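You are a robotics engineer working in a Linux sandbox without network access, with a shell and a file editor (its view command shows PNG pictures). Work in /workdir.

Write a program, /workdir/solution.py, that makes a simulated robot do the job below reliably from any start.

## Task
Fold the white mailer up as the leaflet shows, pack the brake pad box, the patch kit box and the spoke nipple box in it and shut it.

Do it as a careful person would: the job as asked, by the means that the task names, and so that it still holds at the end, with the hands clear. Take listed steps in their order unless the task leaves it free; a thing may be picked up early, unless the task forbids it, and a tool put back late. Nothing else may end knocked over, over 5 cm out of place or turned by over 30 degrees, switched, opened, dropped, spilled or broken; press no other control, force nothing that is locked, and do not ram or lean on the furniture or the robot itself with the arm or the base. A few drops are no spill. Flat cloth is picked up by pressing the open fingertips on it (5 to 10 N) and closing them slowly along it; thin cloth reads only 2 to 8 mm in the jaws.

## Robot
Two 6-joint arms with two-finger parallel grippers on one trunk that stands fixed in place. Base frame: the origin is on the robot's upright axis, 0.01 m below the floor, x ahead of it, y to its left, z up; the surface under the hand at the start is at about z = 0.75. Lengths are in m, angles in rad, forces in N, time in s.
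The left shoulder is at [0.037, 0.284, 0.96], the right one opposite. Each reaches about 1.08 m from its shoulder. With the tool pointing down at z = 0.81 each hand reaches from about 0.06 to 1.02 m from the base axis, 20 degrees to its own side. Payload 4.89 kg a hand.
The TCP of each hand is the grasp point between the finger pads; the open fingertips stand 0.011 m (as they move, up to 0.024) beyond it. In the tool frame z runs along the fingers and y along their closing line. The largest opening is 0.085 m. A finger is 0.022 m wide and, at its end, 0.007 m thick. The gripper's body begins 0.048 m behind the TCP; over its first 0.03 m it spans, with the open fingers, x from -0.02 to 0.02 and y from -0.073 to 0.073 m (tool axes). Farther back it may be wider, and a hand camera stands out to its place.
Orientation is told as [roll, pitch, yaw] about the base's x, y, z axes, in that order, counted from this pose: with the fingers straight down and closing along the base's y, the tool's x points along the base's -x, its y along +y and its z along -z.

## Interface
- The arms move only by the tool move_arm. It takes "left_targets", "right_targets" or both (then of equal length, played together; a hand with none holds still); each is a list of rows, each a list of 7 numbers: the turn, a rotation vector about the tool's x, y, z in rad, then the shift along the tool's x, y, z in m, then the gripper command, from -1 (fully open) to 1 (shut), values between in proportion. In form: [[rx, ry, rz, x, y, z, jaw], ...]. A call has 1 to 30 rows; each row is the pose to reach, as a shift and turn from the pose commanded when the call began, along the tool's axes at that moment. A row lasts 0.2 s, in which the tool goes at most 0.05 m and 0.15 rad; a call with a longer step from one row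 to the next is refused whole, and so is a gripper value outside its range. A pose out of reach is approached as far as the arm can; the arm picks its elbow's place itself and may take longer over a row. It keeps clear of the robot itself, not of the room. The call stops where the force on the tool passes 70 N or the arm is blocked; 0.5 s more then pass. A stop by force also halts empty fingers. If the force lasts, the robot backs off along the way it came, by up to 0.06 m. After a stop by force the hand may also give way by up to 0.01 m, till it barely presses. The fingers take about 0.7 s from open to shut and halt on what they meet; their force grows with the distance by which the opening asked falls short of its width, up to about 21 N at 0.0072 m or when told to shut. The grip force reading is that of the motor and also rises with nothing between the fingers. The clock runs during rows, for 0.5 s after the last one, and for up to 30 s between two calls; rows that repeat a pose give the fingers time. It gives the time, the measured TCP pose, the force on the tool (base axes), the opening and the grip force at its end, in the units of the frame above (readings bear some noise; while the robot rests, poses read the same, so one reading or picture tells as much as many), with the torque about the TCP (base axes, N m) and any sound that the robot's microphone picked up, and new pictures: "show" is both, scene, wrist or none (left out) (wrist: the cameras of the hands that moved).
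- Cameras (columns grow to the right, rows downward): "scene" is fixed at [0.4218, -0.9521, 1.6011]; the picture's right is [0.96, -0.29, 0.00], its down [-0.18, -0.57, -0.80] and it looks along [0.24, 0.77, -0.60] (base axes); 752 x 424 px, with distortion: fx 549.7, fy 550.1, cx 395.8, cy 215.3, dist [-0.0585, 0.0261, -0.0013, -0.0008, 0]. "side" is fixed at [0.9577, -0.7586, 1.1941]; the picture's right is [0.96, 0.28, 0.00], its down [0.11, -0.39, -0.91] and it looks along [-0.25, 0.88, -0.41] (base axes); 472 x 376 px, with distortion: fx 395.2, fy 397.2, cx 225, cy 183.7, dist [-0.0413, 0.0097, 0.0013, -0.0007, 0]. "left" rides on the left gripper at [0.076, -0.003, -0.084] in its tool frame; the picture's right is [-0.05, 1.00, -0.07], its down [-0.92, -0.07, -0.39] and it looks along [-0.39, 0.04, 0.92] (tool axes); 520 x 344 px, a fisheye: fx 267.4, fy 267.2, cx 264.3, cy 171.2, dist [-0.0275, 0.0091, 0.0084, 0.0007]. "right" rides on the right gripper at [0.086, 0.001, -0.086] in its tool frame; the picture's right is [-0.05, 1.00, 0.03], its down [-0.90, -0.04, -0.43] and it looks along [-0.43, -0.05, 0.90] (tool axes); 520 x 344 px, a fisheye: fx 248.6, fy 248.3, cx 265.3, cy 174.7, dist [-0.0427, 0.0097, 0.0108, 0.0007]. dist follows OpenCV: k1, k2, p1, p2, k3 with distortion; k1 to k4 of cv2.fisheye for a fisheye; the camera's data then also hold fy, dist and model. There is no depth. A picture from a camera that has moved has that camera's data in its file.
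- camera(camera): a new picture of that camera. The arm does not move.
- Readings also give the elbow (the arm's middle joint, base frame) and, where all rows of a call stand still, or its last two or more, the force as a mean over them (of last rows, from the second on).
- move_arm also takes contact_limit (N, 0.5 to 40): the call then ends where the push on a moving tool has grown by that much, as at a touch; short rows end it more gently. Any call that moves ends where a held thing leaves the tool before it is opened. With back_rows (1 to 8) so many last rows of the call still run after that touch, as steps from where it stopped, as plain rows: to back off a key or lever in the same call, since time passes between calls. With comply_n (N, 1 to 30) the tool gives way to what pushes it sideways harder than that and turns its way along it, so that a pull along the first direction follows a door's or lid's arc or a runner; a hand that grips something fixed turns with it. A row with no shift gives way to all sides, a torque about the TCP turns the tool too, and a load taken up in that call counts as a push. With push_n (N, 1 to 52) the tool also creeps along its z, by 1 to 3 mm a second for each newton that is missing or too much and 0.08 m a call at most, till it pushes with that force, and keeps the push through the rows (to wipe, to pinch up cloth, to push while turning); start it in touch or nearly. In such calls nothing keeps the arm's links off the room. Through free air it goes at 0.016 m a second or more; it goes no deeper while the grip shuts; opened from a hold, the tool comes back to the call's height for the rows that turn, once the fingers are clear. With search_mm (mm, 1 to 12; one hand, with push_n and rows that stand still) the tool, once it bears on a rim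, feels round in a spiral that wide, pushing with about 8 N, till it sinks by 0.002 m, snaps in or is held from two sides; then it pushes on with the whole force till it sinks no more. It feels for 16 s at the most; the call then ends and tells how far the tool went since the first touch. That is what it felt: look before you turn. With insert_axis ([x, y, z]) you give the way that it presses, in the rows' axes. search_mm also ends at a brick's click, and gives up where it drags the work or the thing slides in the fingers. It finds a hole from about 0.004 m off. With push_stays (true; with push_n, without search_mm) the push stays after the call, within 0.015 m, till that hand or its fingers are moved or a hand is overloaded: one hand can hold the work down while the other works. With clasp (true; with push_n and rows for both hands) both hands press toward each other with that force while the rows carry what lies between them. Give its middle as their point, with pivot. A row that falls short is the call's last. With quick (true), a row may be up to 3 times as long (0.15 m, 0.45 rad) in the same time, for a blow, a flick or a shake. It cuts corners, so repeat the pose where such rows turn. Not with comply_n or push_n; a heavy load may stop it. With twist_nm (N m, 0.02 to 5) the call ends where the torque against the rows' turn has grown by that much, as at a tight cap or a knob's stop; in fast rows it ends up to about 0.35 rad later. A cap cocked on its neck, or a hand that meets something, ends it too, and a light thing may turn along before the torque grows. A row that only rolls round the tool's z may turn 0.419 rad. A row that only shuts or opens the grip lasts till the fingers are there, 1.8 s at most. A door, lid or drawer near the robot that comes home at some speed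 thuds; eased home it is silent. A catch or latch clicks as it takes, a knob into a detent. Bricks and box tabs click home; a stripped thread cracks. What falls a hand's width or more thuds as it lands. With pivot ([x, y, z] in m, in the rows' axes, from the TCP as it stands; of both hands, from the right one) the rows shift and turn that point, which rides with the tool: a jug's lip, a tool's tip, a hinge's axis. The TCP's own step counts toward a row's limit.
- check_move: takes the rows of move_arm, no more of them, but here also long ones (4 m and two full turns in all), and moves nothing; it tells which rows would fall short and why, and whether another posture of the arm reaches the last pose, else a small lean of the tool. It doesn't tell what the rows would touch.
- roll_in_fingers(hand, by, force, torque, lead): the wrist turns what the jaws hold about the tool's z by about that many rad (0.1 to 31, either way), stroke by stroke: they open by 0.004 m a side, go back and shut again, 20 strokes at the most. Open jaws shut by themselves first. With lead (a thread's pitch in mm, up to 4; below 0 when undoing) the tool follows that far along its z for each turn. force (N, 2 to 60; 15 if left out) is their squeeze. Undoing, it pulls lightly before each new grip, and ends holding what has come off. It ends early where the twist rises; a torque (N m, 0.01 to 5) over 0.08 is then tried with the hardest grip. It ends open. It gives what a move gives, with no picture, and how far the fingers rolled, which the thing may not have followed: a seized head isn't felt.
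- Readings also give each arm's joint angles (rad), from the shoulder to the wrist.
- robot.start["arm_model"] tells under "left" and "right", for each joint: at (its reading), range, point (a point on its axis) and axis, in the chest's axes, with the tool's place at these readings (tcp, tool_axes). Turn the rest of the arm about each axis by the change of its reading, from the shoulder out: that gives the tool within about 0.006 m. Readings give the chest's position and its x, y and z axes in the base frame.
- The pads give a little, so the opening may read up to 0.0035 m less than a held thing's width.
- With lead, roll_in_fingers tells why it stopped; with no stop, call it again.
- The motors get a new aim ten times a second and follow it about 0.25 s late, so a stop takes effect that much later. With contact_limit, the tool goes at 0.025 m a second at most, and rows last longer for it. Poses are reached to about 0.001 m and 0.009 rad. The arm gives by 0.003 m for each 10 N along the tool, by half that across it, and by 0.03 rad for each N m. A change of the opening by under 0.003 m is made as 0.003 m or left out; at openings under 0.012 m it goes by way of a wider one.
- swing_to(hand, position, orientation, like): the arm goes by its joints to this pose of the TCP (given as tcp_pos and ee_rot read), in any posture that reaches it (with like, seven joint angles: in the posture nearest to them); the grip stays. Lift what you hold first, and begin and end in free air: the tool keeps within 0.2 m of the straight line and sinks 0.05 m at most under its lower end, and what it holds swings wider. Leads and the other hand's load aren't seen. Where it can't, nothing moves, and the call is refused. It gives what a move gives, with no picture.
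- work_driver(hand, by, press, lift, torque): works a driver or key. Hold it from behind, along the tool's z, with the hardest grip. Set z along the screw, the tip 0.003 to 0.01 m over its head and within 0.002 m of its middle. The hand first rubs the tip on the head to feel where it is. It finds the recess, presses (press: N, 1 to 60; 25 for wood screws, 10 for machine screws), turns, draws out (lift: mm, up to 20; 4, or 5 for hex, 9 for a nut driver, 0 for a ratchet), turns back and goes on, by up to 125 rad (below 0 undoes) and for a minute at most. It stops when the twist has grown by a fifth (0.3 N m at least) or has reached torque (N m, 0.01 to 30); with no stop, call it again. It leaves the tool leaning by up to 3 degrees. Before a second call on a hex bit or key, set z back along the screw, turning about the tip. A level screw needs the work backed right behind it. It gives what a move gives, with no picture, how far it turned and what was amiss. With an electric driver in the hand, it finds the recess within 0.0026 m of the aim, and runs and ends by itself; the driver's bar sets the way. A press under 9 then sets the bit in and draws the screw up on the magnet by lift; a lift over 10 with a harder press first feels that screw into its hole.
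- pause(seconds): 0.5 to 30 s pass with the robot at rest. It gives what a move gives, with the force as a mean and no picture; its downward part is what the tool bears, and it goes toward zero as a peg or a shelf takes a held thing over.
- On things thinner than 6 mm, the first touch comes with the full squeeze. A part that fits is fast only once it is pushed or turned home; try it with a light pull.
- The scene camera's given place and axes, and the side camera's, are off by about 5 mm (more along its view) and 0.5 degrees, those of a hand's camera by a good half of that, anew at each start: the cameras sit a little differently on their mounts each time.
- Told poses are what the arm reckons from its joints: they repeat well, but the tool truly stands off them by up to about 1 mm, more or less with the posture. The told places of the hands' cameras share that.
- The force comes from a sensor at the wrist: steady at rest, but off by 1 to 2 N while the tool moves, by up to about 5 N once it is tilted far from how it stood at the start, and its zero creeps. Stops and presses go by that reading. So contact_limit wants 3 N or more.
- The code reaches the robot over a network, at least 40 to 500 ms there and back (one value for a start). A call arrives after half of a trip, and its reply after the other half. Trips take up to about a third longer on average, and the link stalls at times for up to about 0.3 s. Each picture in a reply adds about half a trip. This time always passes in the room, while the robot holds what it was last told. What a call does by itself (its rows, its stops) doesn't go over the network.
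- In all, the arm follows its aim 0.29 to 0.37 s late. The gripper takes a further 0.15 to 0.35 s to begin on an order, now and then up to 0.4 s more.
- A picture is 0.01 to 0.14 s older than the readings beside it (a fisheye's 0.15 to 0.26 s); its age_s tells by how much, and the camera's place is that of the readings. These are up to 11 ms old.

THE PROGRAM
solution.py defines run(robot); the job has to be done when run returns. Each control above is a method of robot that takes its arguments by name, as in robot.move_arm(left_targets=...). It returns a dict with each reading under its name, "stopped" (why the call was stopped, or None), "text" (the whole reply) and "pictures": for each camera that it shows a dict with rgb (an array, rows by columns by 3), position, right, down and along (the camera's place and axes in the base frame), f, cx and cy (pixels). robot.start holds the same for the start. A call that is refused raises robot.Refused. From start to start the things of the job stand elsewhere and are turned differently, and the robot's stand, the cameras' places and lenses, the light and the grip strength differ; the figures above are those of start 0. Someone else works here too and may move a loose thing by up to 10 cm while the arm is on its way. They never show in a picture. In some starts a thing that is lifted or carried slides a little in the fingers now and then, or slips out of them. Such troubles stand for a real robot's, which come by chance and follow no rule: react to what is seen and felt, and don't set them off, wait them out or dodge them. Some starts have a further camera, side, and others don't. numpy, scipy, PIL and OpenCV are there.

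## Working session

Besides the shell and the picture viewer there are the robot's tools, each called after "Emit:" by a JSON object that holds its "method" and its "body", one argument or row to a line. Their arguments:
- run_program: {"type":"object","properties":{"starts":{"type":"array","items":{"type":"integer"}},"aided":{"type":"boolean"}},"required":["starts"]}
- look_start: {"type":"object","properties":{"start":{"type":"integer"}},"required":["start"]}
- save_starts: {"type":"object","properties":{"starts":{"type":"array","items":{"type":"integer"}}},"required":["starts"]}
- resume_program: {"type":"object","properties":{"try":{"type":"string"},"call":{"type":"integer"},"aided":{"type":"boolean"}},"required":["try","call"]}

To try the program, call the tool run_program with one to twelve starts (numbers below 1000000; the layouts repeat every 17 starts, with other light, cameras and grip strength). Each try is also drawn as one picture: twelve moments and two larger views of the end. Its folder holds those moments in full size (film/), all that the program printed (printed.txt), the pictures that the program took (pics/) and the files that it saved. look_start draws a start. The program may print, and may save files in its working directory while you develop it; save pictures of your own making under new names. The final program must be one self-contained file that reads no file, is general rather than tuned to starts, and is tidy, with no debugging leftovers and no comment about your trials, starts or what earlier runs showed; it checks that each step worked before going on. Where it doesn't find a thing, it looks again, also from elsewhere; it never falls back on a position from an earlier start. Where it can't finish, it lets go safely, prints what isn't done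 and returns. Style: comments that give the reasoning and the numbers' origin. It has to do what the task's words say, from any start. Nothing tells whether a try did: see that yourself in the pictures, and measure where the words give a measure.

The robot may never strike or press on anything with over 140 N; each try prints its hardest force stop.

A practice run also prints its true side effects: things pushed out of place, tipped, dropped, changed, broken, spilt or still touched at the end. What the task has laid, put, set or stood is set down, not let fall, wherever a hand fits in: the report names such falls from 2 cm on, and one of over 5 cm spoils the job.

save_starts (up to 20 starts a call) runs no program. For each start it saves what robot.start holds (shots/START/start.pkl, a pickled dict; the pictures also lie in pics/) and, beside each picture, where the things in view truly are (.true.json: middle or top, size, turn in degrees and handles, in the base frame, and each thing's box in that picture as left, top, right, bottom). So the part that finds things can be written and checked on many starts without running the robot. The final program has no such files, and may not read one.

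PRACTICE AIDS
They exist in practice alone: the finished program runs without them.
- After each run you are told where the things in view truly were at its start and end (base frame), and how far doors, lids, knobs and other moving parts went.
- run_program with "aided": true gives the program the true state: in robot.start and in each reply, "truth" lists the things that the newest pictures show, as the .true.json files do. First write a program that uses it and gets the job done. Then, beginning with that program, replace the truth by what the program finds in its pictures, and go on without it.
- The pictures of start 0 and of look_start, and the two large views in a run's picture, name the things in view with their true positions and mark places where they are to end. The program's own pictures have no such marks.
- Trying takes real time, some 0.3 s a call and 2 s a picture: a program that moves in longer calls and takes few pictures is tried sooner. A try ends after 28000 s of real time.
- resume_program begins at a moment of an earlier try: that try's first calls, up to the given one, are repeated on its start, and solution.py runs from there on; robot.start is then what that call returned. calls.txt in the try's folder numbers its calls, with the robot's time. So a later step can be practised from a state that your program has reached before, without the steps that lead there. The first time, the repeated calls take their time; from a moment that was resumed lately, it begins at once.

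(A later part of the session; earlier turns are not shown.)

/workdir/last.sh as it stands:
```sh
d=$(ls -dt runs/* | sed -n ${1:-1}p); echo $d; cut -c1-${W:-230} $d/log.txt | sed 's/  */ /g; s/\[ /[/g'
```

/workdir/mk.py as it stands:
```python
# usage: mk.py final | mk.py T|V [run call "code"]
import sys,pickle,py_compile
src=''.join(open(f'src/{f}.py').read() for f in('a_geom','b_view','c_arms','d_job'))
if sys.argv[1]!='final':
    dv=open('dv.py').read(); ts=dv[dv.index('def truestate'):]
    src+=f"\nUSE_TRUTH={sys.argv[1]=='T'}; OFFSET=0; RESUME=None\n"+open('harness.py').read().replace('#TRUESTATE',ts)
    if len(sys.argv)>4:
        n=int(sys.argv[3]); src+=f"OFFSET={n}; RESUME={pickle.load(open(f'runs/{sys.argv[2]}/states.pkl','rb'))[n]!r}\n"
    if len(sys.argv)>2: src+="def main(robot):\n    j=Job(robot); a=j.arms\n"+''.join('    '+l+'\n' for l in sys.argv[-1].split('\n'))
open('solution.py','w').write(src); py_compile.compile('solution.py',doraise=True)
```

```bash
cd /workdir && cat dv.py
```

```text
import sys,glob,json,pickle,time
for f in ('a_geom','b_view'): exec(compile(open(f'/workdir/src/{f}.py').read(),f,'exec'))
np.set_printoptions(precision=1,suppress=True,linewidth=200)
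R0=np.diag([-1.,1,-1])
def tiplen(gap): return 24.0-56.9+np.sqrt(57.15**2-(gap/2-5.0)**2)
def blocks(st,own):
    out=[]
    for s,h in SIDE.items():
        g=st[h+'_finger_gap']*1000; R=Rotation.from_euler('xyz',st[h+'_ee_rot']).as_matrix()@R0
        tip=np.array(st[h+'_tcp_pos'])*1000+R[:,2]*tiplen(g)
        B=[]
        for f in(1,-1):
            B+=[((-12,12),(f*g/2,f*(g/2+9)),(0,40)),((-15,15),(f*g/2,f*(g/2+22)),(36,50)),((-20,20),(f*(g/4),f*(g/2+38)),(46,66)),((-21,21),(0,f*74),(62,100))]
        if s!=own: B+=[((-58,105),(-45,45),(100,150)),((-60,60),(-60,60),(150,330))]
        for xs,ys,zs in B: out.append(tip+np.array(list(product(*[np.linspace(*a,3) for a in(xs,ys,zs)])))*(1,1,-1)@R.T)
    return out
def draw(view,parts,sc=2,col=(255,0,0)):
    im=view.rgb.copy(); im[~view.clear]=im[~view.clear]//2+(0,0,60)
    im=cv2.resize(im,None,fx=sc,fy=sc,interpolation=cv2.INTER_CUBIC)
    if parts:
        P,Q=edges_of(parts); f=view.unhidden(parts,P)
        for u,v in (view.project(P[f])+.5)*sc-.5:
            if abs(u)<5000 and abs(v)<5000: cv2.circle(im,(int(round(u)),int(round(v))),1 if sc>=2 else 0,col,-1)
    return im
def sheet(ims,cols,name='v/a.png'):
    ims=list(ims); h=max(i.shape[0] for i in ims); w=max(i.shape[1] for i in ims)
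    o=np.zeros((h*((len(ims)+cols-1)//cols),w*cols,3),np.uint8)
    for k,i in enumerate(ims): o[k//cols*h:k//cols*h+i.shape[0],k%cols*w:k%cols*w+i.shape[1]]=i
    cv2.imwrite('/workdir/'+name,o[...,::-1])
FLAT={**{k:0. for k in PANELS},'x':550.,'y':0.,'z':741.,'yaw':0.}
LONG={'front':'front wall','back':'back wall','lid':'lid','flap':'tuck flap'}
for h in SIDE.values(): LONG.update({h+' front ear':h+' front ear',h+' back ear':h+' back ear',h+' wing':h+' lid wing',h+' outer':h+' outer wall',h+' top':h+' wall top',h+' inner':h+' inner wall'})
def truestate(T,z,prior=None,seen=None):
    from scipy.optimize import least_squares
    st=dict(prior or FLAT); st['z']=z
    T={k:v for k,v in T.items() if seen is None or k in seen}
    got={k:T['white mailer '+v] for k,v in LONG.items() if 'white mailer '+v in T}
    for k,t in got.items(): st[k]=t['now']
    m=T.get('white mailer')
    if m: st.update(x=m['centre'][0]*1000,y=m['centre'][1]*1000,yaw=m['yaw']+90)
    def res(v):
        P=mailer_parts({**st,'x':v[0],'y':v[1],'yaw':v[2]}); r=[(v[0]-st['x']),(v[1]-st['y']),(v[2]-st['yaw'])]
        for k,t in got.items():
            par=PANELS[k][0]
            if par!='floor' and (par not in got or (PANELS[par][0]!='floor' and PANELS[par][0] not in got)): continue
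            c=PANELS[k][1]+X*(174.85 if 'wing' in k else 89.6 if 'back e' in k else -89.7 if 'front e' in k else 0)
            r+=list((P[k][1]@c+P[k][2]-np.array(t['pivot'])*1000)[:2])
        return r
    st['x'],st['y'],st['yaw']=least_squares(res,[st['x'],st['y'],st['yaw']]).x
    return st
```

```bash
cd /workdir && python3 mk.py T && ls -la solution.py && df -h /workdir | tail -1
```

```text
-rw-r--r-- 1 agent agent 66841 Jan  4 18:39 solution.py
/dev/vda        252G  1.8G   80G   3% /
```

Emit:
{"method": "run_program", "body": {
  "starts": [0],
  "aided": true
}}

```text
start 0: the program ran to its end; ended at 392 s after 169 calls; force stops 0; side effects: none; picture: runs/029_start0/film.png
truly, at the start (base frame, m): white mailer middle [0.609, 0.014, 0.751], turned -75.0 degrees; brake pad box middle [0.556, 0.347, 0.758], turned 41.0 degrees; white mailer inside top [0.613, 0.015, 0.753], turned -75.0 degrees; patch kit box middle [0.716, -0.285, 0.757], turned -100.0 degrees; spoke nipple box middle [0.855, -0.164, 0.758], turned -88.0 degrees; white mailer left wall top middle [0.568, 0.171, 0.751], turned to 0.0 degrees (shut 90.0, open 0.0); white mailer left inner wall middle [0.559, 0.205, 0.751], turned to 0.0 degrees (shut 90.0, open 0.0); white mailer left outer wall middle [0.577, 0.136, 0.751], turned to -0.0 degrees (shut 90.0, open 0.0); white mailer left back ear middle [0.665, 0.148, 0.751], turned to 0.0 degrees (shut 90.0, open 0.0); white mailer left front ear middle [0.495, 0.103, 0.751], turned to -0.0 degrees (shut 90.0, open 0.0); white mailer left lid wing middle [0.753, 0.162, 0.751], turned to 0.0 degrees (shut 90.0, open 0.0); white mailer back wall middle [0.695, 0.037, 0.751], turned to -0.0 degrees (shut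 90.0, open 0.0); white mailer front wall middle [0.523, -0.008, 0.751], turned to -0.0 degrees (shut 90.0, open 0.0); white mailer right inner wall middle [0.659, -0.176, 0.751], turned to 0.0 degrees (shut 90.0, open 0.0); white mailer lid middle [0.78, 0.059, 0.751], turned to -0.0 degrees (shut 90.0, open 0.0); white mailer right wall top middle [0.65, -0.142, 0.751], turned to 0.0 degrees (shut 90.0, open 0.0)
truly, at the end (base frame, m): white mailer middle [0.621, 0.014, 0.751], turned -77.0 degrees; brake pad box middle [0.556, 0.347, 0.758], turned 41.0 degrees; white mailer inside top [0.625, 0.015, 0.753], turned -77.0 degrees; patch kit box middle [0.716, -0.285, 0.757], turned -100.0 degrees; spoke nipple box middle [0.855, -0.164, 0.758], turned -88.0 degrees; white mailer right front ear middle [0.609, -0.081, 0.784], turned to 88.6 degrees (shut 90.0, open 0.0); white mailer right inner wall middle [0.661, -0.154, 0.818], turned to 1.2 degrees (shut 90.0, open 0.0); white mailer right wall top middle [0.655, -0.13, 0.792], turned to 8.4 degrees (shut 90.0, open 0.0); white mailer right outer wall middle [0.649, -0.102, 0.771], turned to 36.6 degrees (shut 90.0, open 0.0); white mailer right back ear middle [0.682, -0.065, 0.788], turned to 87.1 degrees (shut 90.0, open 0.0); white mailer front wall middle [0.564, 0.001, 0.783], turned to 85.9 degrees (shut 90.0, open 0.0); white mailer right lid wing middle [0.756, -0.063, 0.852], turned to -0.0 degrees (shut 90.0, open 0.0); white mailer back wall middle [0.685, 0.029, 0.783], turned to 73.9 degrees (shut 90.0, open 0.0); white mailer lid middle [0.732, 0.04, 0.852], turned to -29.1 degrees (shut 90.0, open 0.0); white mailer left front ear middle [0.568, 0.095, 0.784], turned to 89.2 degrees (shut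 90.0, open 0.0); white mailer left back ear middle [0.641, 0.113, 0.788], turned to 86.3 degrees (shut 90.0, open 0.0)
truly, parts that move: white mailer left wall top turns from 90 (shut) to 0 (open) degrees: 0 at the start, 0 to 17.5 on the way, 6.4 at the end; white mailer left inner wall turns from 90 (shut) to 0 (open) degrees: 0 at the start, 0 to 11 on the way, 1.3 at the end; white mailer left outer wall turns from 90 (shut) to 0 (open) degrees: -0 at the start, -0 to 81.1 on the way, 37.2 at the end; white mailer left back ear turns from 90 (shut) to 0 (open) degrees: 0 at the start, -28.2 to 156.7 on the way, 86.3 at the end; white mailer left front ear turns from 90 (shut) to 0 (open) degrees: -0 at the start, -14.5 to 161.3 on the way, 89.2 at the end; white mailer left lid wing turns from 90 (shut) to 0 (open) degrees: 0 at the start, -2.8 to 5.7 on the way, -0.1 at the end; white mailer back wall turns from 90 (shut) to 0 (open) degrees: -0 at the start, -0 to 88.6 on the way, 73.9 at the end; white mailer front wall turns from 90 (shut) to 0 (open) degrees: -0 at the start, -0 to 143.4 on the way, 85.9 at the end
Stopped, because setting the back wall upright didn't work. Not done: folding it, packing it, shutting it
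```

```bash
cd /workdir && W=200 sh last.sh
```

```text
runs/029_start0
[3|5] park:609 l[-40. 200.3 190.2] F[0.4 1.5 -0.8] g85.0/0 
[4|8] park:609 r[-39.7 -199.9 190.2] F[-0.3 0.1 -0.4] g85.0/0 
[5|11] circle:651 l[19.5 49.6 139.7] F[-0.4 1. 0. ] g85.0/0 
[7|16] circle:651 l[20.1 20.5 140.3] F[0.1 0.4 -0.2] g85.0/0 
[9|20] park:609 l[-39.1 199.8 191.5] F[0.3 1.6 -0.6] g85.0/0 
[11|22] circle:651 r[20.1 -50.5 139.5] F[-0.2 0.1 0. ] g85.0/0 
[13|27] circle:651 r[19.9 -19.6 140. ] F[-0.4 -0.2 0.2] g85.0/0 
[15|31] park:609 r[-39.9 -200.6 190.4] F[-0.5 0.5 -0.5] g85.0/0 
[18|36] pin:678 r[-20.1 25.8 68. ] F[-0.7 0.3 -0.9] g0.0/16 
[19|37] pin:679 r[-20. 24.3 9.7] F[-0.8 0.8 -0.2] g0.0/16 
[20|39] pin:680 r[-19.8 24.3 8.1] F[-9.2 0.1 30.5] g0.0/11 
[21|42] lift_edge:713 l[180.7 96.9 24. ] F[0.1 0.2 0.4] g85.0/0 
[22|44] lift_edge:716 l[182.1 97.5 3.3] F[-0. 0.2 0.5] g85.0/0 STOP the force on the tool changed by as much
[23|45] lift_edge:723 l[181.9 97.5 2.9] F[-0.9 0.5 2.8] g85.0/0 
[24|47] lift_edge:724 l[177.6 95.6 2.8] F[2.9 0.6 2.6] g85.0/0 
[25|48] lift_edge:730 l[177.4 95.5 2.9] F[7.9 1.1 1.6] g85.4/0 
[27|58] lift_edge:737 l[15.4 95. 165.8] F[1.8 3.7 6.7] g85.4/0 B=81 Lid=14 lW=5 
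[28|60] lift_edge:738 l[117.6 94.5 125. ] F[0.6 -0.5 0.7] g85.0/0 B=49 Lid=3 lW=1 
[29|62] lift_edge:740 l[127.9 93.8 171. ] F[-0.1 0.1 -0.4] g85.0/0 B=33 Lid=0 
[30|64] let_go:694 r[-19.6 1.8 46.3] F[-0.8 0.5 -0.5] g0.0/16 
[31|66] park:609 l[-40.1 199.5 190.6] F[0.6 1.4 -0.9] g85.0/0 
 LOOK 32 lift_back:754 0s q0.50 B=33 Lid=1 d[0.1 0.3 0. ] ERR[-0.7 0.5 -0.1] 
[33|68] pin:678 r[9.5 30.2 69. ] F[-1.3 0.5 -0.7] g0.0/15 
[34|70] pin:679 r[10.3 29.7 8.9] F[-0.9 0.3 -0.2] g0.0/16 
[35|72] pin:680 r[11.1 29.6 8.1] F[-8.4 -1.1 30.2] g0.0/11 
[36|74] lift_front:758 l[-130.9 70.6 189.5] F[0.4 0.6 -0.3] g0.0/15 
[37|76] lift_edge:713 l[-137.1 29.9 22.3] F[-0.2 0.3 -0.1] g0.0/16 
[38|78] lift_edge:716 l[-136.8 29.2 -1.6] F[-0.3 0.1 0.1] g0.0/15 
[39|80] lift_edge:724 l[-131.6 29.3 -1.6] F[-3. 0.6 1.1] g0.0/11 
[40|81] lift_edge:730 l[-130.1 29.5 -1.8] F[-7.1 0.8 1.1] g0.0/11 white=[2 0 2]0/0 
[41|82] lift_edge:730 l[-129.5 29.5 -1.4] F[-8.9 1.1 1.5] g0.0/11 
[42|84] lift_edge:730 l[-128.1 29.7 -1.7] F[-11.1 0.7 2. ] g0.0/11 white=[4 0 2]-1/0 
[43|85] lift_edge:730 l[-128.1 29.7 -1.7] F[-10.8 0.7 1.3] g0.0/11 
[44|86] lift_edge:730 l[-127.3 29.6 -1.7] F[-13.7 1.1 3. ] g0.0/11 
[45|91] lift_edge:737 l[-62.6 29.5 58.2] F[-2.9 0.4 2.1] g0.0/11 F=90 white=[6 0 2]-1/0 
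[46|93] lift_edge:738 l[-101. 29. 43.8] F[-0.3 0.1 0.4] g0.0/12 F=53 
[47|95] lift_edge:740 l[-110.6 29.8 90.1] F[0.3 -0.1 -0.9] g0.0/16 F=44 
[48|97] let_go:694 r[10. 7.3 43. ] F[-0.7 0.5 -0.7] g0.0/15 white=[2 -1 2]-1/0 
[49|99] park:609 l[-40.1 199.6 190.6] F[0.5 1.4 -1.2] g85.0/0 
 LOOK 50 lift_front:761 0s q0.50 F=45 d[1.2 -0.1 -0.5] ERR[-0.9 0.7 -0. ] 
[51|102] pin:678 r[0.6 -189.6 67.8] F[-0.1 0.7 -0.1] g85.0/0 
[52|104] pin:679 r[0.3 -190. 6.5] F[-0.6 0. 0.4] g85.0/0 
[53|105] pin:680 r[0.5 -190.3 6.1] F[-7.2 1.8 26.1] g85.4/0 
[54|108] overbend_back:777 l[162.3 111. 54.4] F[-0.1 0. -0.1] g85.0/0 
[55|111] overbend_back:778 l[15.7 110. 150.3] F[1.3 0.1 -0.7] g85.0/0 Lid=7 
[56|114] overbend_back:779 l[48.3 110. 136.7] F[0.5 -0.5 -1.4] g21.8/1 lW=3 
[57|116] overbend_back:780 l[56.6 110.1 137. ] F[0.9 -0.9 -0.3] g3.1/16 B=89 Lid=2 lW=0 
[58|120] overbend_back:781 l[-0.6 110.4 111.7] F[0.5 5.1 26.9] g3.1/16 Lid=-48 lbE=-6 rbE=-6 white=[-2 0 2]1/0 
[60|136] overbend_back:784 l[40. 109.5 127.6] F[-5.7 3.1 14. ] g8.2/21 Lid=-33 lbE=-13 lW=-3 rbE=-13 white=[4 -1 2]-1/0 
[61|139] overbend_back:785 l[61.3 109.6 123.1] F[0.6 0.2 0.4] g60.8/0 Lid=-29 lW=-1 
[62|141] overbend_back:786 l[1. 159.8 177.2] F[0.4 -0.3 0.2] g60.8/0 
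[63|143] park:609 l[-40.2 199.5 190.1] F[1. 1.9 -0.8] g85.0/0 B=83 
 LOOK 64 overbend_back:787 0s q0.41 B=81 Lid=-24 d[3.1 2. -0.7] ERR[-1.2 1.5 -0.2] rbE:-0/-13
[65|147] overbend_front:797 l[-128.6 45.1 16.4] F[0.1 0.3 0.3] g0.0/17 
[66|152] overbend_front:798 l[-24.1 45.4 35.5] F[-7.8 1.9 13.7] g0.0/11 F=140 lfE=-4 rfE=-4 white=[4 0 2]-1/0 
[68|170] overbend_front:800 l[-101.1 45.5 114.1] F[0.3 0.2 -0.7] g0.0/17 F=85 Lid=-27 lfE=-1 rfE=-1 
[69|173] park:609 l[-40. 200.1 189.9] F[0.1 1.2 -1.5] g84.6/0 
 LOOK 70 overbend_front:801 0s q0.35 F=84 d[1.7 1.9 -0.9] ERR[-1.3 1.3 -0.2] 
[71|175] let_go:694 r[-3.3 -201. 49.4] F[-0.2 0.2 -0.8] g85.0/0 white=[-3 0 2]0/0 
[72|177] park:609 r[-39.8 -199.8 189.9] F[-0.3 0.4 -0.5] g85.0/0 
[73|179] hold_front:685 r[-56.7 -73.6 111.6] F[-1.2 0.4 -0.5] g40.2/0 
[74|180] hold_front:686 r[-56.7 -22.4 37.8] F[-0.9 0.3 -0.4] g40.2/0 
[75|182] hold_front:687 r[-56. -21.6 38.5] F[-1. 0.5 -0.5] g3.1/16 F=90 B=81 white=[1 0 2]0/0 
[76|183] hold_front:688 r[-55.7 -21.9 38.3] F[-1.3 -0.4 4.2] g2.7/16 
[77|184] park:609 l[-39.4 199.4 189.6] F[0.2 1.6 -1.2] g84.6/0 
 LOOK 78 fold_tray:938 0s q0.43 F=89 B=79 Lid=-24 d[0.4 1.4 -0. ] ERR[-1.2 1.4 -0.2] Lid:-24/-28
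[79|187] fold_ear:831 l[97.1 128. 16.2] F[1. 2.6 -1.2] g0.0/16 
[80|193] fold_ear:834 l[35. 58.5 22. ] F[-1.4 2.3 -1.4] g0.0/17 B=75 lbE=157 
[81|196] fold_ear:835 l[33.1 119.1 22.3] F[-0.2 2.3 -1.9] g0.0/16 lbE=86 
[82|198] fold_ear:836 l[12.7 163.2 91.8] F[0.5 2.5 -2.4] g0.0/16 
[83|199] park:609 l[-40.3 200.3 190.8] F[0.3 1.5 -1.7] g85.0/0 
 LOOK 84 fold_ear:837 1s q0.41 B=73 Lid=-26 lbE=89 d[-2.8 0.6 -0.3] ERR[-2.2 0.7 -0.2] lbE:89/86
[85|203] fold_ear:833 l[-80.8 122. 33.9] F[0.1 0.4 -0.2] g0.0/17 
[86|209] fold_ear:834 l[-31.1 58.4 36.1] F[0.9 0.9 -0.3] g0.0/17 lfE=161 
[87|212] fold_ear:835 l[-29.5 119.6 36.1] F[0.2 -0. -0.4] g0.0/17 lfE=89 
[88|213] fold_ear:836 l[-30.3 119.4 120.6] F[-0.1 0.3 -0.8] g0.0/17 
[89|216] park:609 l[-39.8 200.4 190.1] F[0.6 1.7 -1.2] g85.0/0 
 LOOK 90 fold_ear:837 1s q0.43 B=74 Lid=-27 lfE=90 d[-1. 1. -0.1] ERR[-1.1 1.2 -0.1] 
[91|218] let_go:692 r[-57.3 -20.4 36.1] F[-1. 0.1 0. ] g34.7/0 F=86 
[92|220] let_go:694 r[-57.6 -46.1 85.3] F[-1.6 0.4 -0.6] g34.7/0 
[93|222] park:609 r[-39.9 -200.5 190. ] F[-0.8 0.5 -0.5] g85.0/0 
 LOOK 94 fold_tray:942 1s q0.42 F=84 B=74 Lid=-27 d[0. 0.1 -0. ] ERR[0. 0.2 -0. ] 
[95|224] hold_front:685 l[-57.5 73.8 111. ] F[1. 2.7 -1. ] g40.2/0 
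[96|226] hold_front:686 l[-56.5 22.2 37.8] F[0.7 2.7 -1. ] g40.2/0 
[97|227] hold_front:687 l[-56.6 22.4 38.4] F[0.7 2.3 1.4] g2.7/16 F=90 
[98|228] hold_front:688 l[-55.8 22.2 38.6] F[0.1 2. 4.9] g2.7/16 
[99|229] park:609 r[-40.2 -200.3 190.1] F[-0.5 0.3 -0.2] g85.0/0 
 LOOK 100 fold_tray:938 1s q0.46 F=90 B=73 Lid=-27 d[0.9 0. 0.3] ERR[-0.2 -0.3 -0.1] 
[101|232] fold_ear:831 r[98.8 -127.2 13.8] F[-1.3 0.1 -0.6] g0.0/15 
[102|239] fold_ear:834 r[36.9 -58.6 24.4] F[-1.7 -0.1 -0.2] g0.0/15 rbE=158 
[103|241] fold_ear:835 r[35.7 -119.9 25. ] F[-1.2 0.5 -0.8] g0.0/15 B=72 rbE=87 
[104|243] fold_ear:836 r[14.7 -163.1 94.9] F[-1.3 0.6 -0.6] g0.0/15 
[105|244] park:609 r[-40.2 -200.4 190.5] F[-0.7 0.2 -0.7] g85.0/0 
 LOOK 106 fold_ear:837 1s q0.44 B=71 Lid=-27 rbE=89 d[-1. -0.6 -0. ] ERR[-0.4 -0.5 0.1] 
[107|248] fold_ear:833 r[-80.7 -121.9 34.1] F[-0.3 0.7 0. ] g0.0/17 
[108|254] fold_ear:834 r[-31.2 -58.4 35.5] F[0.3 -0.6 -0.5] g0.0/17 rfE=160 
[109|257] fold_ear:835 r[-29.4 -119.6 34.8] F[-0.1 0.2 -0.4] g0.0/17 rfE=89 
[110|258] fold_ear:836 r[-30.3 -119.9 120.2] F[0.1 -0.2 -0.6] g0.0/17 
[111|261] park:609 r[-38.7 -200.4 190.4] F[-0.6 0.4 -0.6] g85.0/0 
 LOOK 112 fold_ear:837 1s q0.47 B=71 Lid=-27 rfE=90 d[-0.4 -0. -0.1] ERR[-0.3 -0. -0.1] 
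[113|264] lift_edge:713 r[-0.7 -244. 21.6] F[-0.2 0.6 -0.3] g0.0/15 
[114|267] lift_edge:716 r[0.1 -243. 0.1] F[-0.2 0.5 -0.2] g0.0/15 STOP the force on the tool changed by as much
[115|268] lift_edge:723 r[0. -242.9 0. ] F[-0.4 0.6 2.5] g0.0/15 
[116|270] lift_edge:724 r[0.4 -238.5 -0.1] F[-0.1 -2.3 2.4] g0.0/11 
[117|271] lift_edge:730 r[0.4 -237.8 -0.1] F[-0.5 -4.3 2.5] g0.0/11 
[118|272] lift_edge:730 r[0.3 -237.3 -0.1] F[1.1 -6. 2.2] g0.0/11 
[120|282] lift_edge:737 r[-0.6 -102.4 129.8] F[0.4 -0.7 -0.2] g0.0/11 rO=80 rT=16 rI=7 
[121|283] lift_edge:738 r[-0.3 -186.6 99.3] F[0.1 -0.1 0.1] g0.0/11 rO=46 rT=10 rI=2 
[122|285] lift_edge:740 r[-0.1 -196.5 146. ] F[-0.6 0.2 -0.9] g0.0/15 rT=8 
[123|287] park:609 r[-40.1 -200.1 190.2] F[-0.8 0.3 -0.6] g85.0/0 rO=37 
 LOOK 124 lift:856 1s q0.43 rO=38 rT=6 rI=2 d[-0. -0. 0.] ERR[-0.1 0. 0. ] rT:6/8
[125|289] let_go:692 l[-56.9 22.9 37.6] F[1. 2.8 -1.4] g34.7/0 F=86 
[126|291] let_go:694 l[-56.5 48.6 86.6] F[0.7 2.2 -1.6] g34.7/0 
[127|293] park:609 l[-40. 199.4 190.4] F[0. 1.3 -1.6] g85.0/0 
 LOOK 128 fold_tray:942 1s q0.43 F=85 B=72 Lid=-28 d[-1.5 1.3 -0.1] ERR[-1.8 1.3 0. ] 
[129|295] hold_front:685 r[-56.8 -73.4 111.5] F[-0.9 0.4 -0.7] g40.6/0 Lid=-29 
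[130|297] hold_front:686 r[-57.3 -22.2 37.7] F[-1. 0.2 -0.8] g40.6/0 
[131|298] hold_front:687 r[-58.1 -21.8 38.3] F[-1. 0.7 -0.7] g3.1/16 F=90 
[132|299] hold_front:688 r[-56.5 -21.7 38.3] F[-2.2 0.5 4.3] g2.7/16 
[133|300] park:609 l[-40.6 200.3 189.5] F[0.3 1.6 -1.5] g85.0/0 
 LOOK 134 fold_tray:938 1s q0.45 F=84 B=72 Lid=-28 d[-0.5 1.6 -0. ] ERR[-0.8 1.4 -0.1] F:84/90
[135|304] lift_edge:713 l[-0.5 244. 22. ] F[0.3 0.7 0.1] g0.0/17 
[136|306] lift_edge:716 l[-0. 243.5 0.2] F[-0.2 0.5 0.7] g0.0/17 STOP the force on the tool changed by as much
[137|307] lift_edge:723 l[-0. 243.5 0.2] F[-0.4 0.7 2.8] g0.0/17 
[138|309] lift_edge:724 l[0.6 238.7 0.3] F[-0.7 4.6 2.3] g0.0/11 white=[1 0 2]-0/0 
[139|310] lift_edge:730 l[1. 237.9 0.4] F[0. 6.7 2.4] g0.0/11 
[141|319] lift_edge:737 l[0. 104.1 130.1] F[0. 1.5 -0.4] g0.0/11 lO=81 lT=13 lI=7 
[142|321] lift_edge:738 l[-0.2 188.1 99.5] F[-0.4 1. -0.2] g0.0/17 lO=47 lT=8 lI=2 
[143|323] lift_edge:740 l[0.3 198. 146.2] F[0.2 0.6 -1. ] g0.0/18 lT=6 
[144|325] park:609 l[-40.1 200.1 189.5] F[0.6 2.3 -1.2] g85.0/0 lO=38 
 LOOK 145 lift:856 1s q0.40 lO=39 lT=7 lI=-2 d[-1.2 1.2 -0.4] ERR[-1.3 1.2 -0.4] lI:-2/1
[146|328] push:868 l[122.7 110.4 140. ] F[0. 0.5 -0.4] g85.0/0 
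[147|332] push:869 l[5.7 110.5 140.5] F[0.6 0.5 -0.7] g85.0/0 
[148|335] push:870 l[52.4 109.9 140.3] F[-0.3 0.8 -0.6] g85.0/0 
[149|336] push:871 l[52.9 109.9 200.3] F[-0. 0.8 -1.2] g85.0/0 
[150|338] park:609 l[-40.3 199.6 190.2] F[0.7 1.6 -1.2] g85.0/0 
 LOOK 151 push:873 1s q0.40 B=72 Lid=-28 d[-1.5 1.1 -0.4] ERR[-1.4 1. -0.4] 
[152|341] push:868 l[120.9 110.3 139.1] F[0. 0.5 -0.6] g85.0/0 
[154|350] push:869 l[0.8 109.9 140.4] F[0.4 0.7 -0.7] g85.0/0 
[155|353] push:870 l[53.4 110. 140. ] F[-0.4 0.7 -0.9] g85.0/0 
[156|354] push:871 l[53.3 110. 200. ] F[-0.1 1. -0.9] g85.0/0 
[157|356] park:609 l[-40.2 199.8 189.9] F[1.1 2. -1.4] g85.0/0 
 LOOK 158 push:873 0s q0.40 B=73 Lid=-28 d[-1. 1.3 -0.4] ERR[-1. 1.1 -0.4] 
[159|359] push:868 l[120.8 109.7 140.2] F[0.1 0.8 -0.7] g85.0/0 
[161|372] push:869 l[-4.7 110.1 139.9] F[0.6 0.9 -0.7] g85.0/0 
[162|375] push:870 l[52.1 110.1 139.9] F[-0.4 0.5 -0.6] g85.0/0 B=74 
[163|377] push:871 l[52.4 109.6 200.1] F[0.2 0.8 -0.9] g85.0/0 
[164|379] park:609 l[-40.1 199.9 189.6] F[0.7 1.8 -1.6] g85.0/0 
 LOOK 165 push:873 1s q0.40 B=74 Lid=-28 d[-0.9 1. -0.4] ERR[-1. 1. -0.4] 
[166|381] withdraw:1237 l[-40.4 200.1 189.7] F[0.7 1.9 -1.3] g85.0/0 
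[167|386] withdraw:1238 l[-40.4 242.4 281. ] F[0.3 1.6 -1.2] g85.0/0 
[168|388] withdraw:1237 r[-56.8 -22.1 38.3] F[-1.1 0.3 -0.6] g17.9/0 F=86 
[169|392] withdraw:1238 r[-56.5 -79.2 120.3] F[-1.1 0.4 -1.2] g17.9/0 
```

```bash
cd /workdir && grep -n "def " steps.py && sed -n '/def overbend/,/^def [a-z_]*(/p' steps.py | head -80; ls runs
```

```text
1:def edge_lift(b,s,hinge,out,r,R,g,off,u,n,upto,bite=0,back=None):
23:def hold_floor(b,s,x,y):
26:def let_go(b,s,g=None):
30:def park(b,s,g=85):
32:def walls(b,s):
45:    def path(a,d,y,r,h,half):
73:def hold_front(b,s):
77:def ears(b,s):
79:    def tipat(d,t,z,rho=38): return V(d*56.3,s*90,0)+ry(lean[d])@(z*UP+rho*V(-d*sd(t),s*cd(t),0)+12.5*V(d*cd(t),s*sd(t),0))
80:    def back(t):
99:def side_up(b,s):
102:def roll(b,s):
104:    def pose(y,z,g=g): return V(-3,s*(y+7+g/2),z),R0,g
116:def seat(b,s):
121:def erect(b,s):
127:def lidframe(b,lam=None):
130:def out(w,d): return w[0]-w[1][:,2]*d,w[1],w[2]
131:def flatten(b,s,C,e1,e2,R,gend=0,t=3):
137:def flap(b,s,t=3):
139:    def grip(l,a,g=0):
145:def wing(b,s):
157:def shut(b,s):
161:    def onlid(th,a):
163:    def rear(th,a,fwd,g): return onlid(th,a)-g/2*V(cd(fwd),0,sd(fwd)),tool(s,spin=90,fwd=fwd),g
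164:    def fork(th,T):
002_start0
003_start9
004_start0
005_start0
006_start0
007_start0
008_start0
010_start0
011_start0
012_start0
013_start0
013_start4
014_start0
015_start0
016_start0
017_start0
018_start0
019_start0
020_start0
021_start0
022_start0
023_start0
024_start0
025_start0
026_start0
027_start10
027_start13
027_start6
028_start6
029_start0
```

View /workdir/runs/029_start0/film.png

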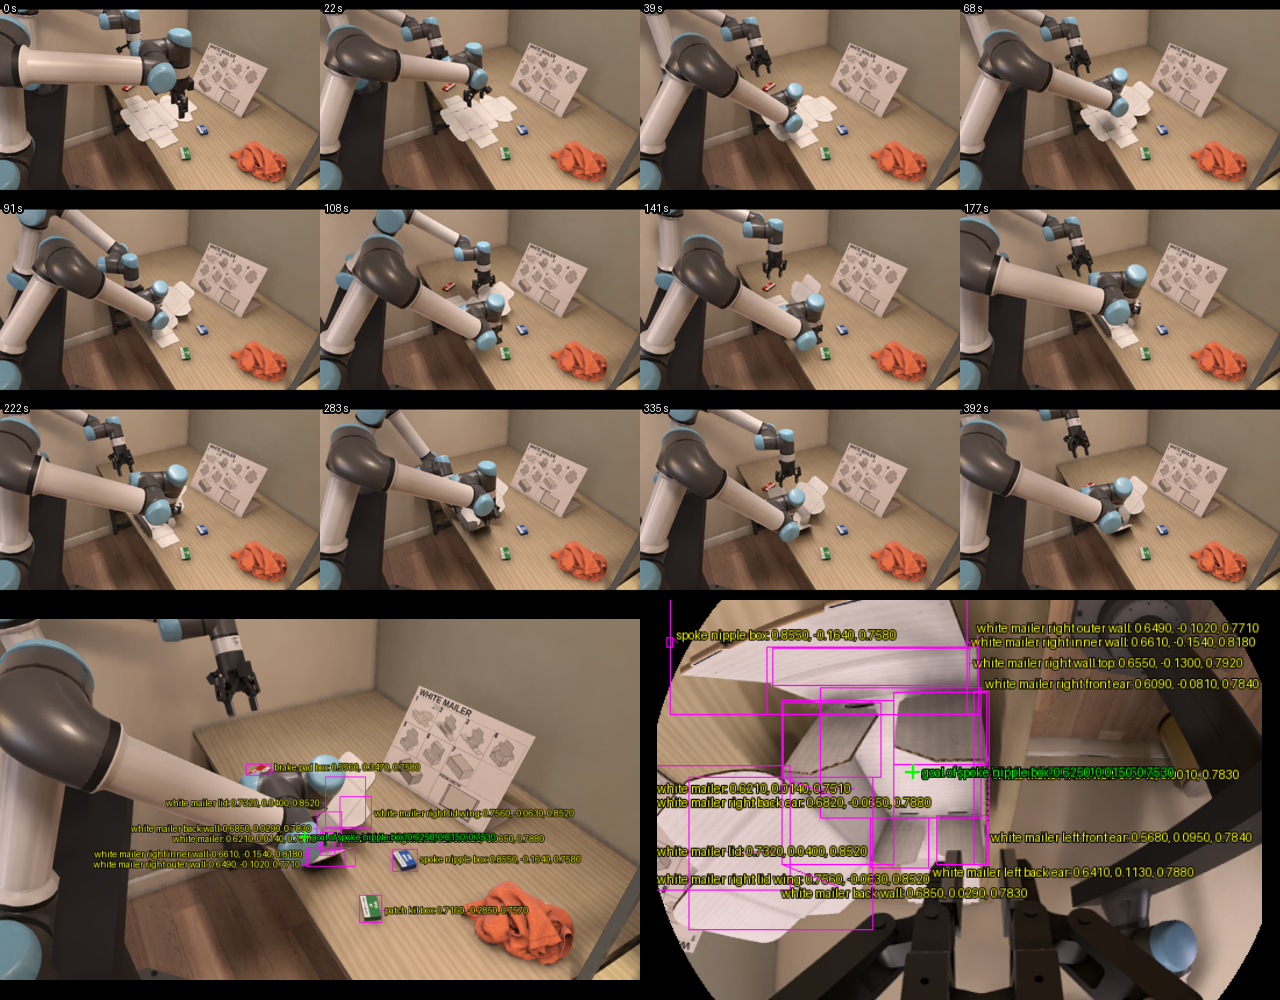

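```bash
cd /workdir && sed -n 32,72p steps.py; sed -n 121,126p steps.py; grep -n "def tool" -A8 base2.py; grep -n "def ry" -A2 base2.py; ls runs/016_start0 runs/017_start0
```

```text
def walls(b,s):
    hold_floor(b,-s,-20,s*25)
    R=rz(s*10)@ry(2.5)@tool(s,spin=90)
    off=42.5*R[:,1]*np.sign(R[0,1])
    edge_lift(b,s,V(56.3,s*103,0),V(1,0,0),163.5,R,85,off,V(-cd(19),-s*sd(19),0),5.5,95,bite=-.5,back=45)
    let_go(b,-s); hold_floor(b,-s,10,s*30)
    b.go({s:[(V(-130,s*70,190),R0,0)]})
    edge_lift(b,s,V(-56.3,s*30,0),V(-1,0,0),64.7,R0,0,V(11,0,0),V(1,0,0),11,90,bite=.5)
    let_go(b,-s); park(b,s)
    R=tool(-s,out=15,spin=90)
    b.go({-s:[(V(0,-s*190,60),R,85),(V(0,-s*190,7),R,85)]}); b.press(-s,25)
    b.trueframe()
    R=tool(s,spin=90)
    def path(a,d,y,r,h,half):
        c=V(d*56.3,y,1.5)+(r-h)*V(d*cd(a),0,sd(a))+1.5*V(d*sd(a),0,-cd(a))
        if a<90: c+=h*V(d*cd(a),0,sd(a)-1)
        return c+V(d*half,0,0)
    back=lambda a:(path(a,1,s*110,163,15,-42.5),R,85)
    p=back(28)[0]
    b.go({s:[(p+110*UP,R,85),(p,R,85)]},tag='under')
    b.move({s:[back(a) for a in span(30,90,5)]},tag='up')
    rod=lambda a,l=90,g=0:(V(56.3+65.1*cd(a)+70*cd(l),s*110,1.5+65.1*sd(a)+70*sd(l)),tool(s,spin=90,fwd=l-90),g)
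    b.move({s:[b.rel(s,-12*UP),(rod(90)[0]-V(8,0,0),R,22)]},v=6,hold=1)
    b.move({s:[rod(90)]},v=3,hold=3,tag='pinch')
    for A in(span(95,135,5),(140,),(145,),(150,),(155,)):
        b.move({s:[rod(a) for a in A]},tag='over')
    b.wait(12)
    b.move({s:[rod(a) for a in span(150,90,7)]},tag='back')
    b.move({s:[rod(90,100)]},hold=2,tag='lid')
    b.move({s:[rod(90,85)]},tag='lid')
    b.move({s:[rod(90,85,g) for g in span(0,60,8)]},hold=2,tag='open')
    b.go({s:[b.rel(s,50*UP,60),b.rel(s,V(-100,s*30,50),0)]},tag='rest')
    front=lambda a:(path(a,-1,s*45,64.7,13,11),R0,0)
    p=front(25)[0]
    b.go({s:[(p+V(-3,0,90),R0,0),(p+V(-3,0,0),R0,0)]},tag='under')
    for A in(span(30,90,7.5),span(97,135,7.5),(140,145,150)):
        b.move({s:[front(a) for a in A]},tag='over')
    b.wait(15)
    b.go({s:[front(a) for a in span(140,60,10)]+[(V(-110,s*45,120),R0,0)]},tag='rest')
    park(b,s); b.trueframe()
    let_go(b,-s)
def erect(b,s):
    R=tool(s,spin=90); at=lambda x,z:(V(x-42.5,s*110,z),R,85)
    b.go({s:[at(125,200),at(125,140)]})
    b.move({s:[at(48,140)]},v=10,hold=5,tag='erect')
    b.move({s:[at(95,140)]},v=5,tag='erect')
    b.go({s:[at(95,200)]})
14:def tool(s,out=0,fwd=0,spin=0,turn=0):
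15-    return rz(s*turn)@ry(-fwd)@rx(-s*out)@rz(-s*spin)@R0
16-def tiplen(gap):
17-    return 24.0-56.9+np.sqrt(57.15**2-(gap/2-5.0)**2)
18-def span(a,b,step): return np.linspace(a,b,int(np.ceil(abs(b-a)/step))+1)
19-SH={'front wall':'F','back wall':'B','lid':'Lid','tuck flap':'T','left lid wing':'lW','right lid wing':'rW','left front ear':'lfE','right front ear':'rfE','left back ear':'lbE','right back ear':'rbE','left outer wall':'lO','right outer wall':'rO','left wall top':'lT','right wall top':'rT','left inner wall':'lI','right inner wall':'rI'}
20-PIV={'back wall':(56.3,0),'front wall':(-56.3,0),'left back ear':(89.6,90),'left front ear':(-89.7,90),'left inner wall':(0,165.15),'left lid wing':(174.85,82.1),'left outer wall':(0,93.4),'left wall top':(0,158.25),'lid':(121.4,0),'tuck flap':(230.9,0)}
21-PIV.update({k.replace('left','right'):(v[0],-v[1]) for k,v in PIV.items() if 'left' in k})
22-class Bot:
9:def ry(d): return Rot.from_euler('y',d,degrees=True).as_matrix()
10-def sd(a): return np.sin(np.radians(a))
11-def cd(a): return np.cos(np.radians(a))
runs/016_start0:
calls.txt
film
film.png
log.txt
pics
pics.pkl
printed.txt
solution.py

runs/017_start0:
calls.txt
film
film.png
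log.txt
pics
pics.pkl
printed.txt
solution.py
```

```bash
cd /workdir && for r in 015 016 017; do echo == $r; cut -c1-200 runs/${r}_start0/log.txt | sed 's/  */ /g' | grep -n -i -E "Lid=-|B=1[0-9][0-9]" | head -20; done; head -30 runs/029_start0/calls.txt | cut -c1-150
```

```text
== 015
== 016
32:[40|82] over l:[ 10.9 110.8 121.7] F[-0.6 4.7 10.9] g3.1 Lid=-34 lW=-1 M=[-2 0 1]15/0
33:[41|83] over l:[ 6.4 110.8 116.8] F[-1.2 3.9 9.8] g3.1 Lid=-42
34:[42|84] over l:[ 3.6 110.9 114.2] F[-0.7 4.9 14. ] g3.1 Lid=-45 lbE=-1 rbE=-1
35:[43|85] over l:[ 1.3 110.8 112.2] F[-0.2 5.3 19.6] g3.1 Lid=-47 lbE=-4 rbE=-4
36:[44|86] over l:[ -1. 110.8 110.1] F[-0.1 5.8 26.5] g3.1 Lid=-49 lbE=-7 rbE=-7
37:[45|98] wait Lid=-58 lbE=-28 rbE=-28
38:[46|101] back l:[ 55.7 110.4 135.8] F[-1.6 0.2 -0.2] g3.1 B=93 Lid=-4 lW=0 lbE=-13 rbE=-13 rO=-1 M=[ 0 -1 2]14/0
40:[48|103] lid l:[ 61.9 110.8 135.1] F[-0.1 -0.6 -0.1] g2.7 B=92 Lid=-7 rI=0
50:[61|147] pinch r:[-56.5 -22.4 38.8] F[-3. -0.2 8.7] g3.1 F=90 B=84 Lid=-8 M=[ 0 -1 1]13/0
107: cam 123 side B=79 Lid=-9 rbE=87 rO=51 rI=68 M=[0 0 1]13/0
== 017
3:[4|254] erect r:[ 52.4 -110.6 140.2] F[-0.2 0.8 0.1] g85.0 B=86 Lid=-7 rbE=87 M=[0 0 1]12/0
9:[10|267] over r:[ -2.9 -74.2 73.2] F[0. 0.1 1.8] g52.3 Lid=-8 rT=72 rI=13 M=[0 0 1]13/0
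1 0.1 s camera
2 0.1 s camera
3 5.2 s move_arm
4 8.2 s move_arm
5 10.7 s move_arm
6 10.7 s camera
7 15.8 s move_arm
8 15.8 s camera
9 19.7 s move_arm
10 19.8 s camera
11 22.2 s move_arm
12 22.3 s camera
13 27.4 s move_arm
14 27.4 s camera
15 31.3 s move_arm
16 31.5 s camera
17 33.6 s check_move
18 35.9 s move_arm
19 37.3 s move_arm
20 39.0 s move_arm
21 41.6 s move_arm
22 44.0 s move_arm
23 45.2 s move_arm
24 46.9 s move_arm
25 48.1 s move_arm
26 54.8 s move_arm
27 57.7 s move_arm
28 59.5 s move_arm
29 62.0 s move_arm
30 63.7 s move_arm
```

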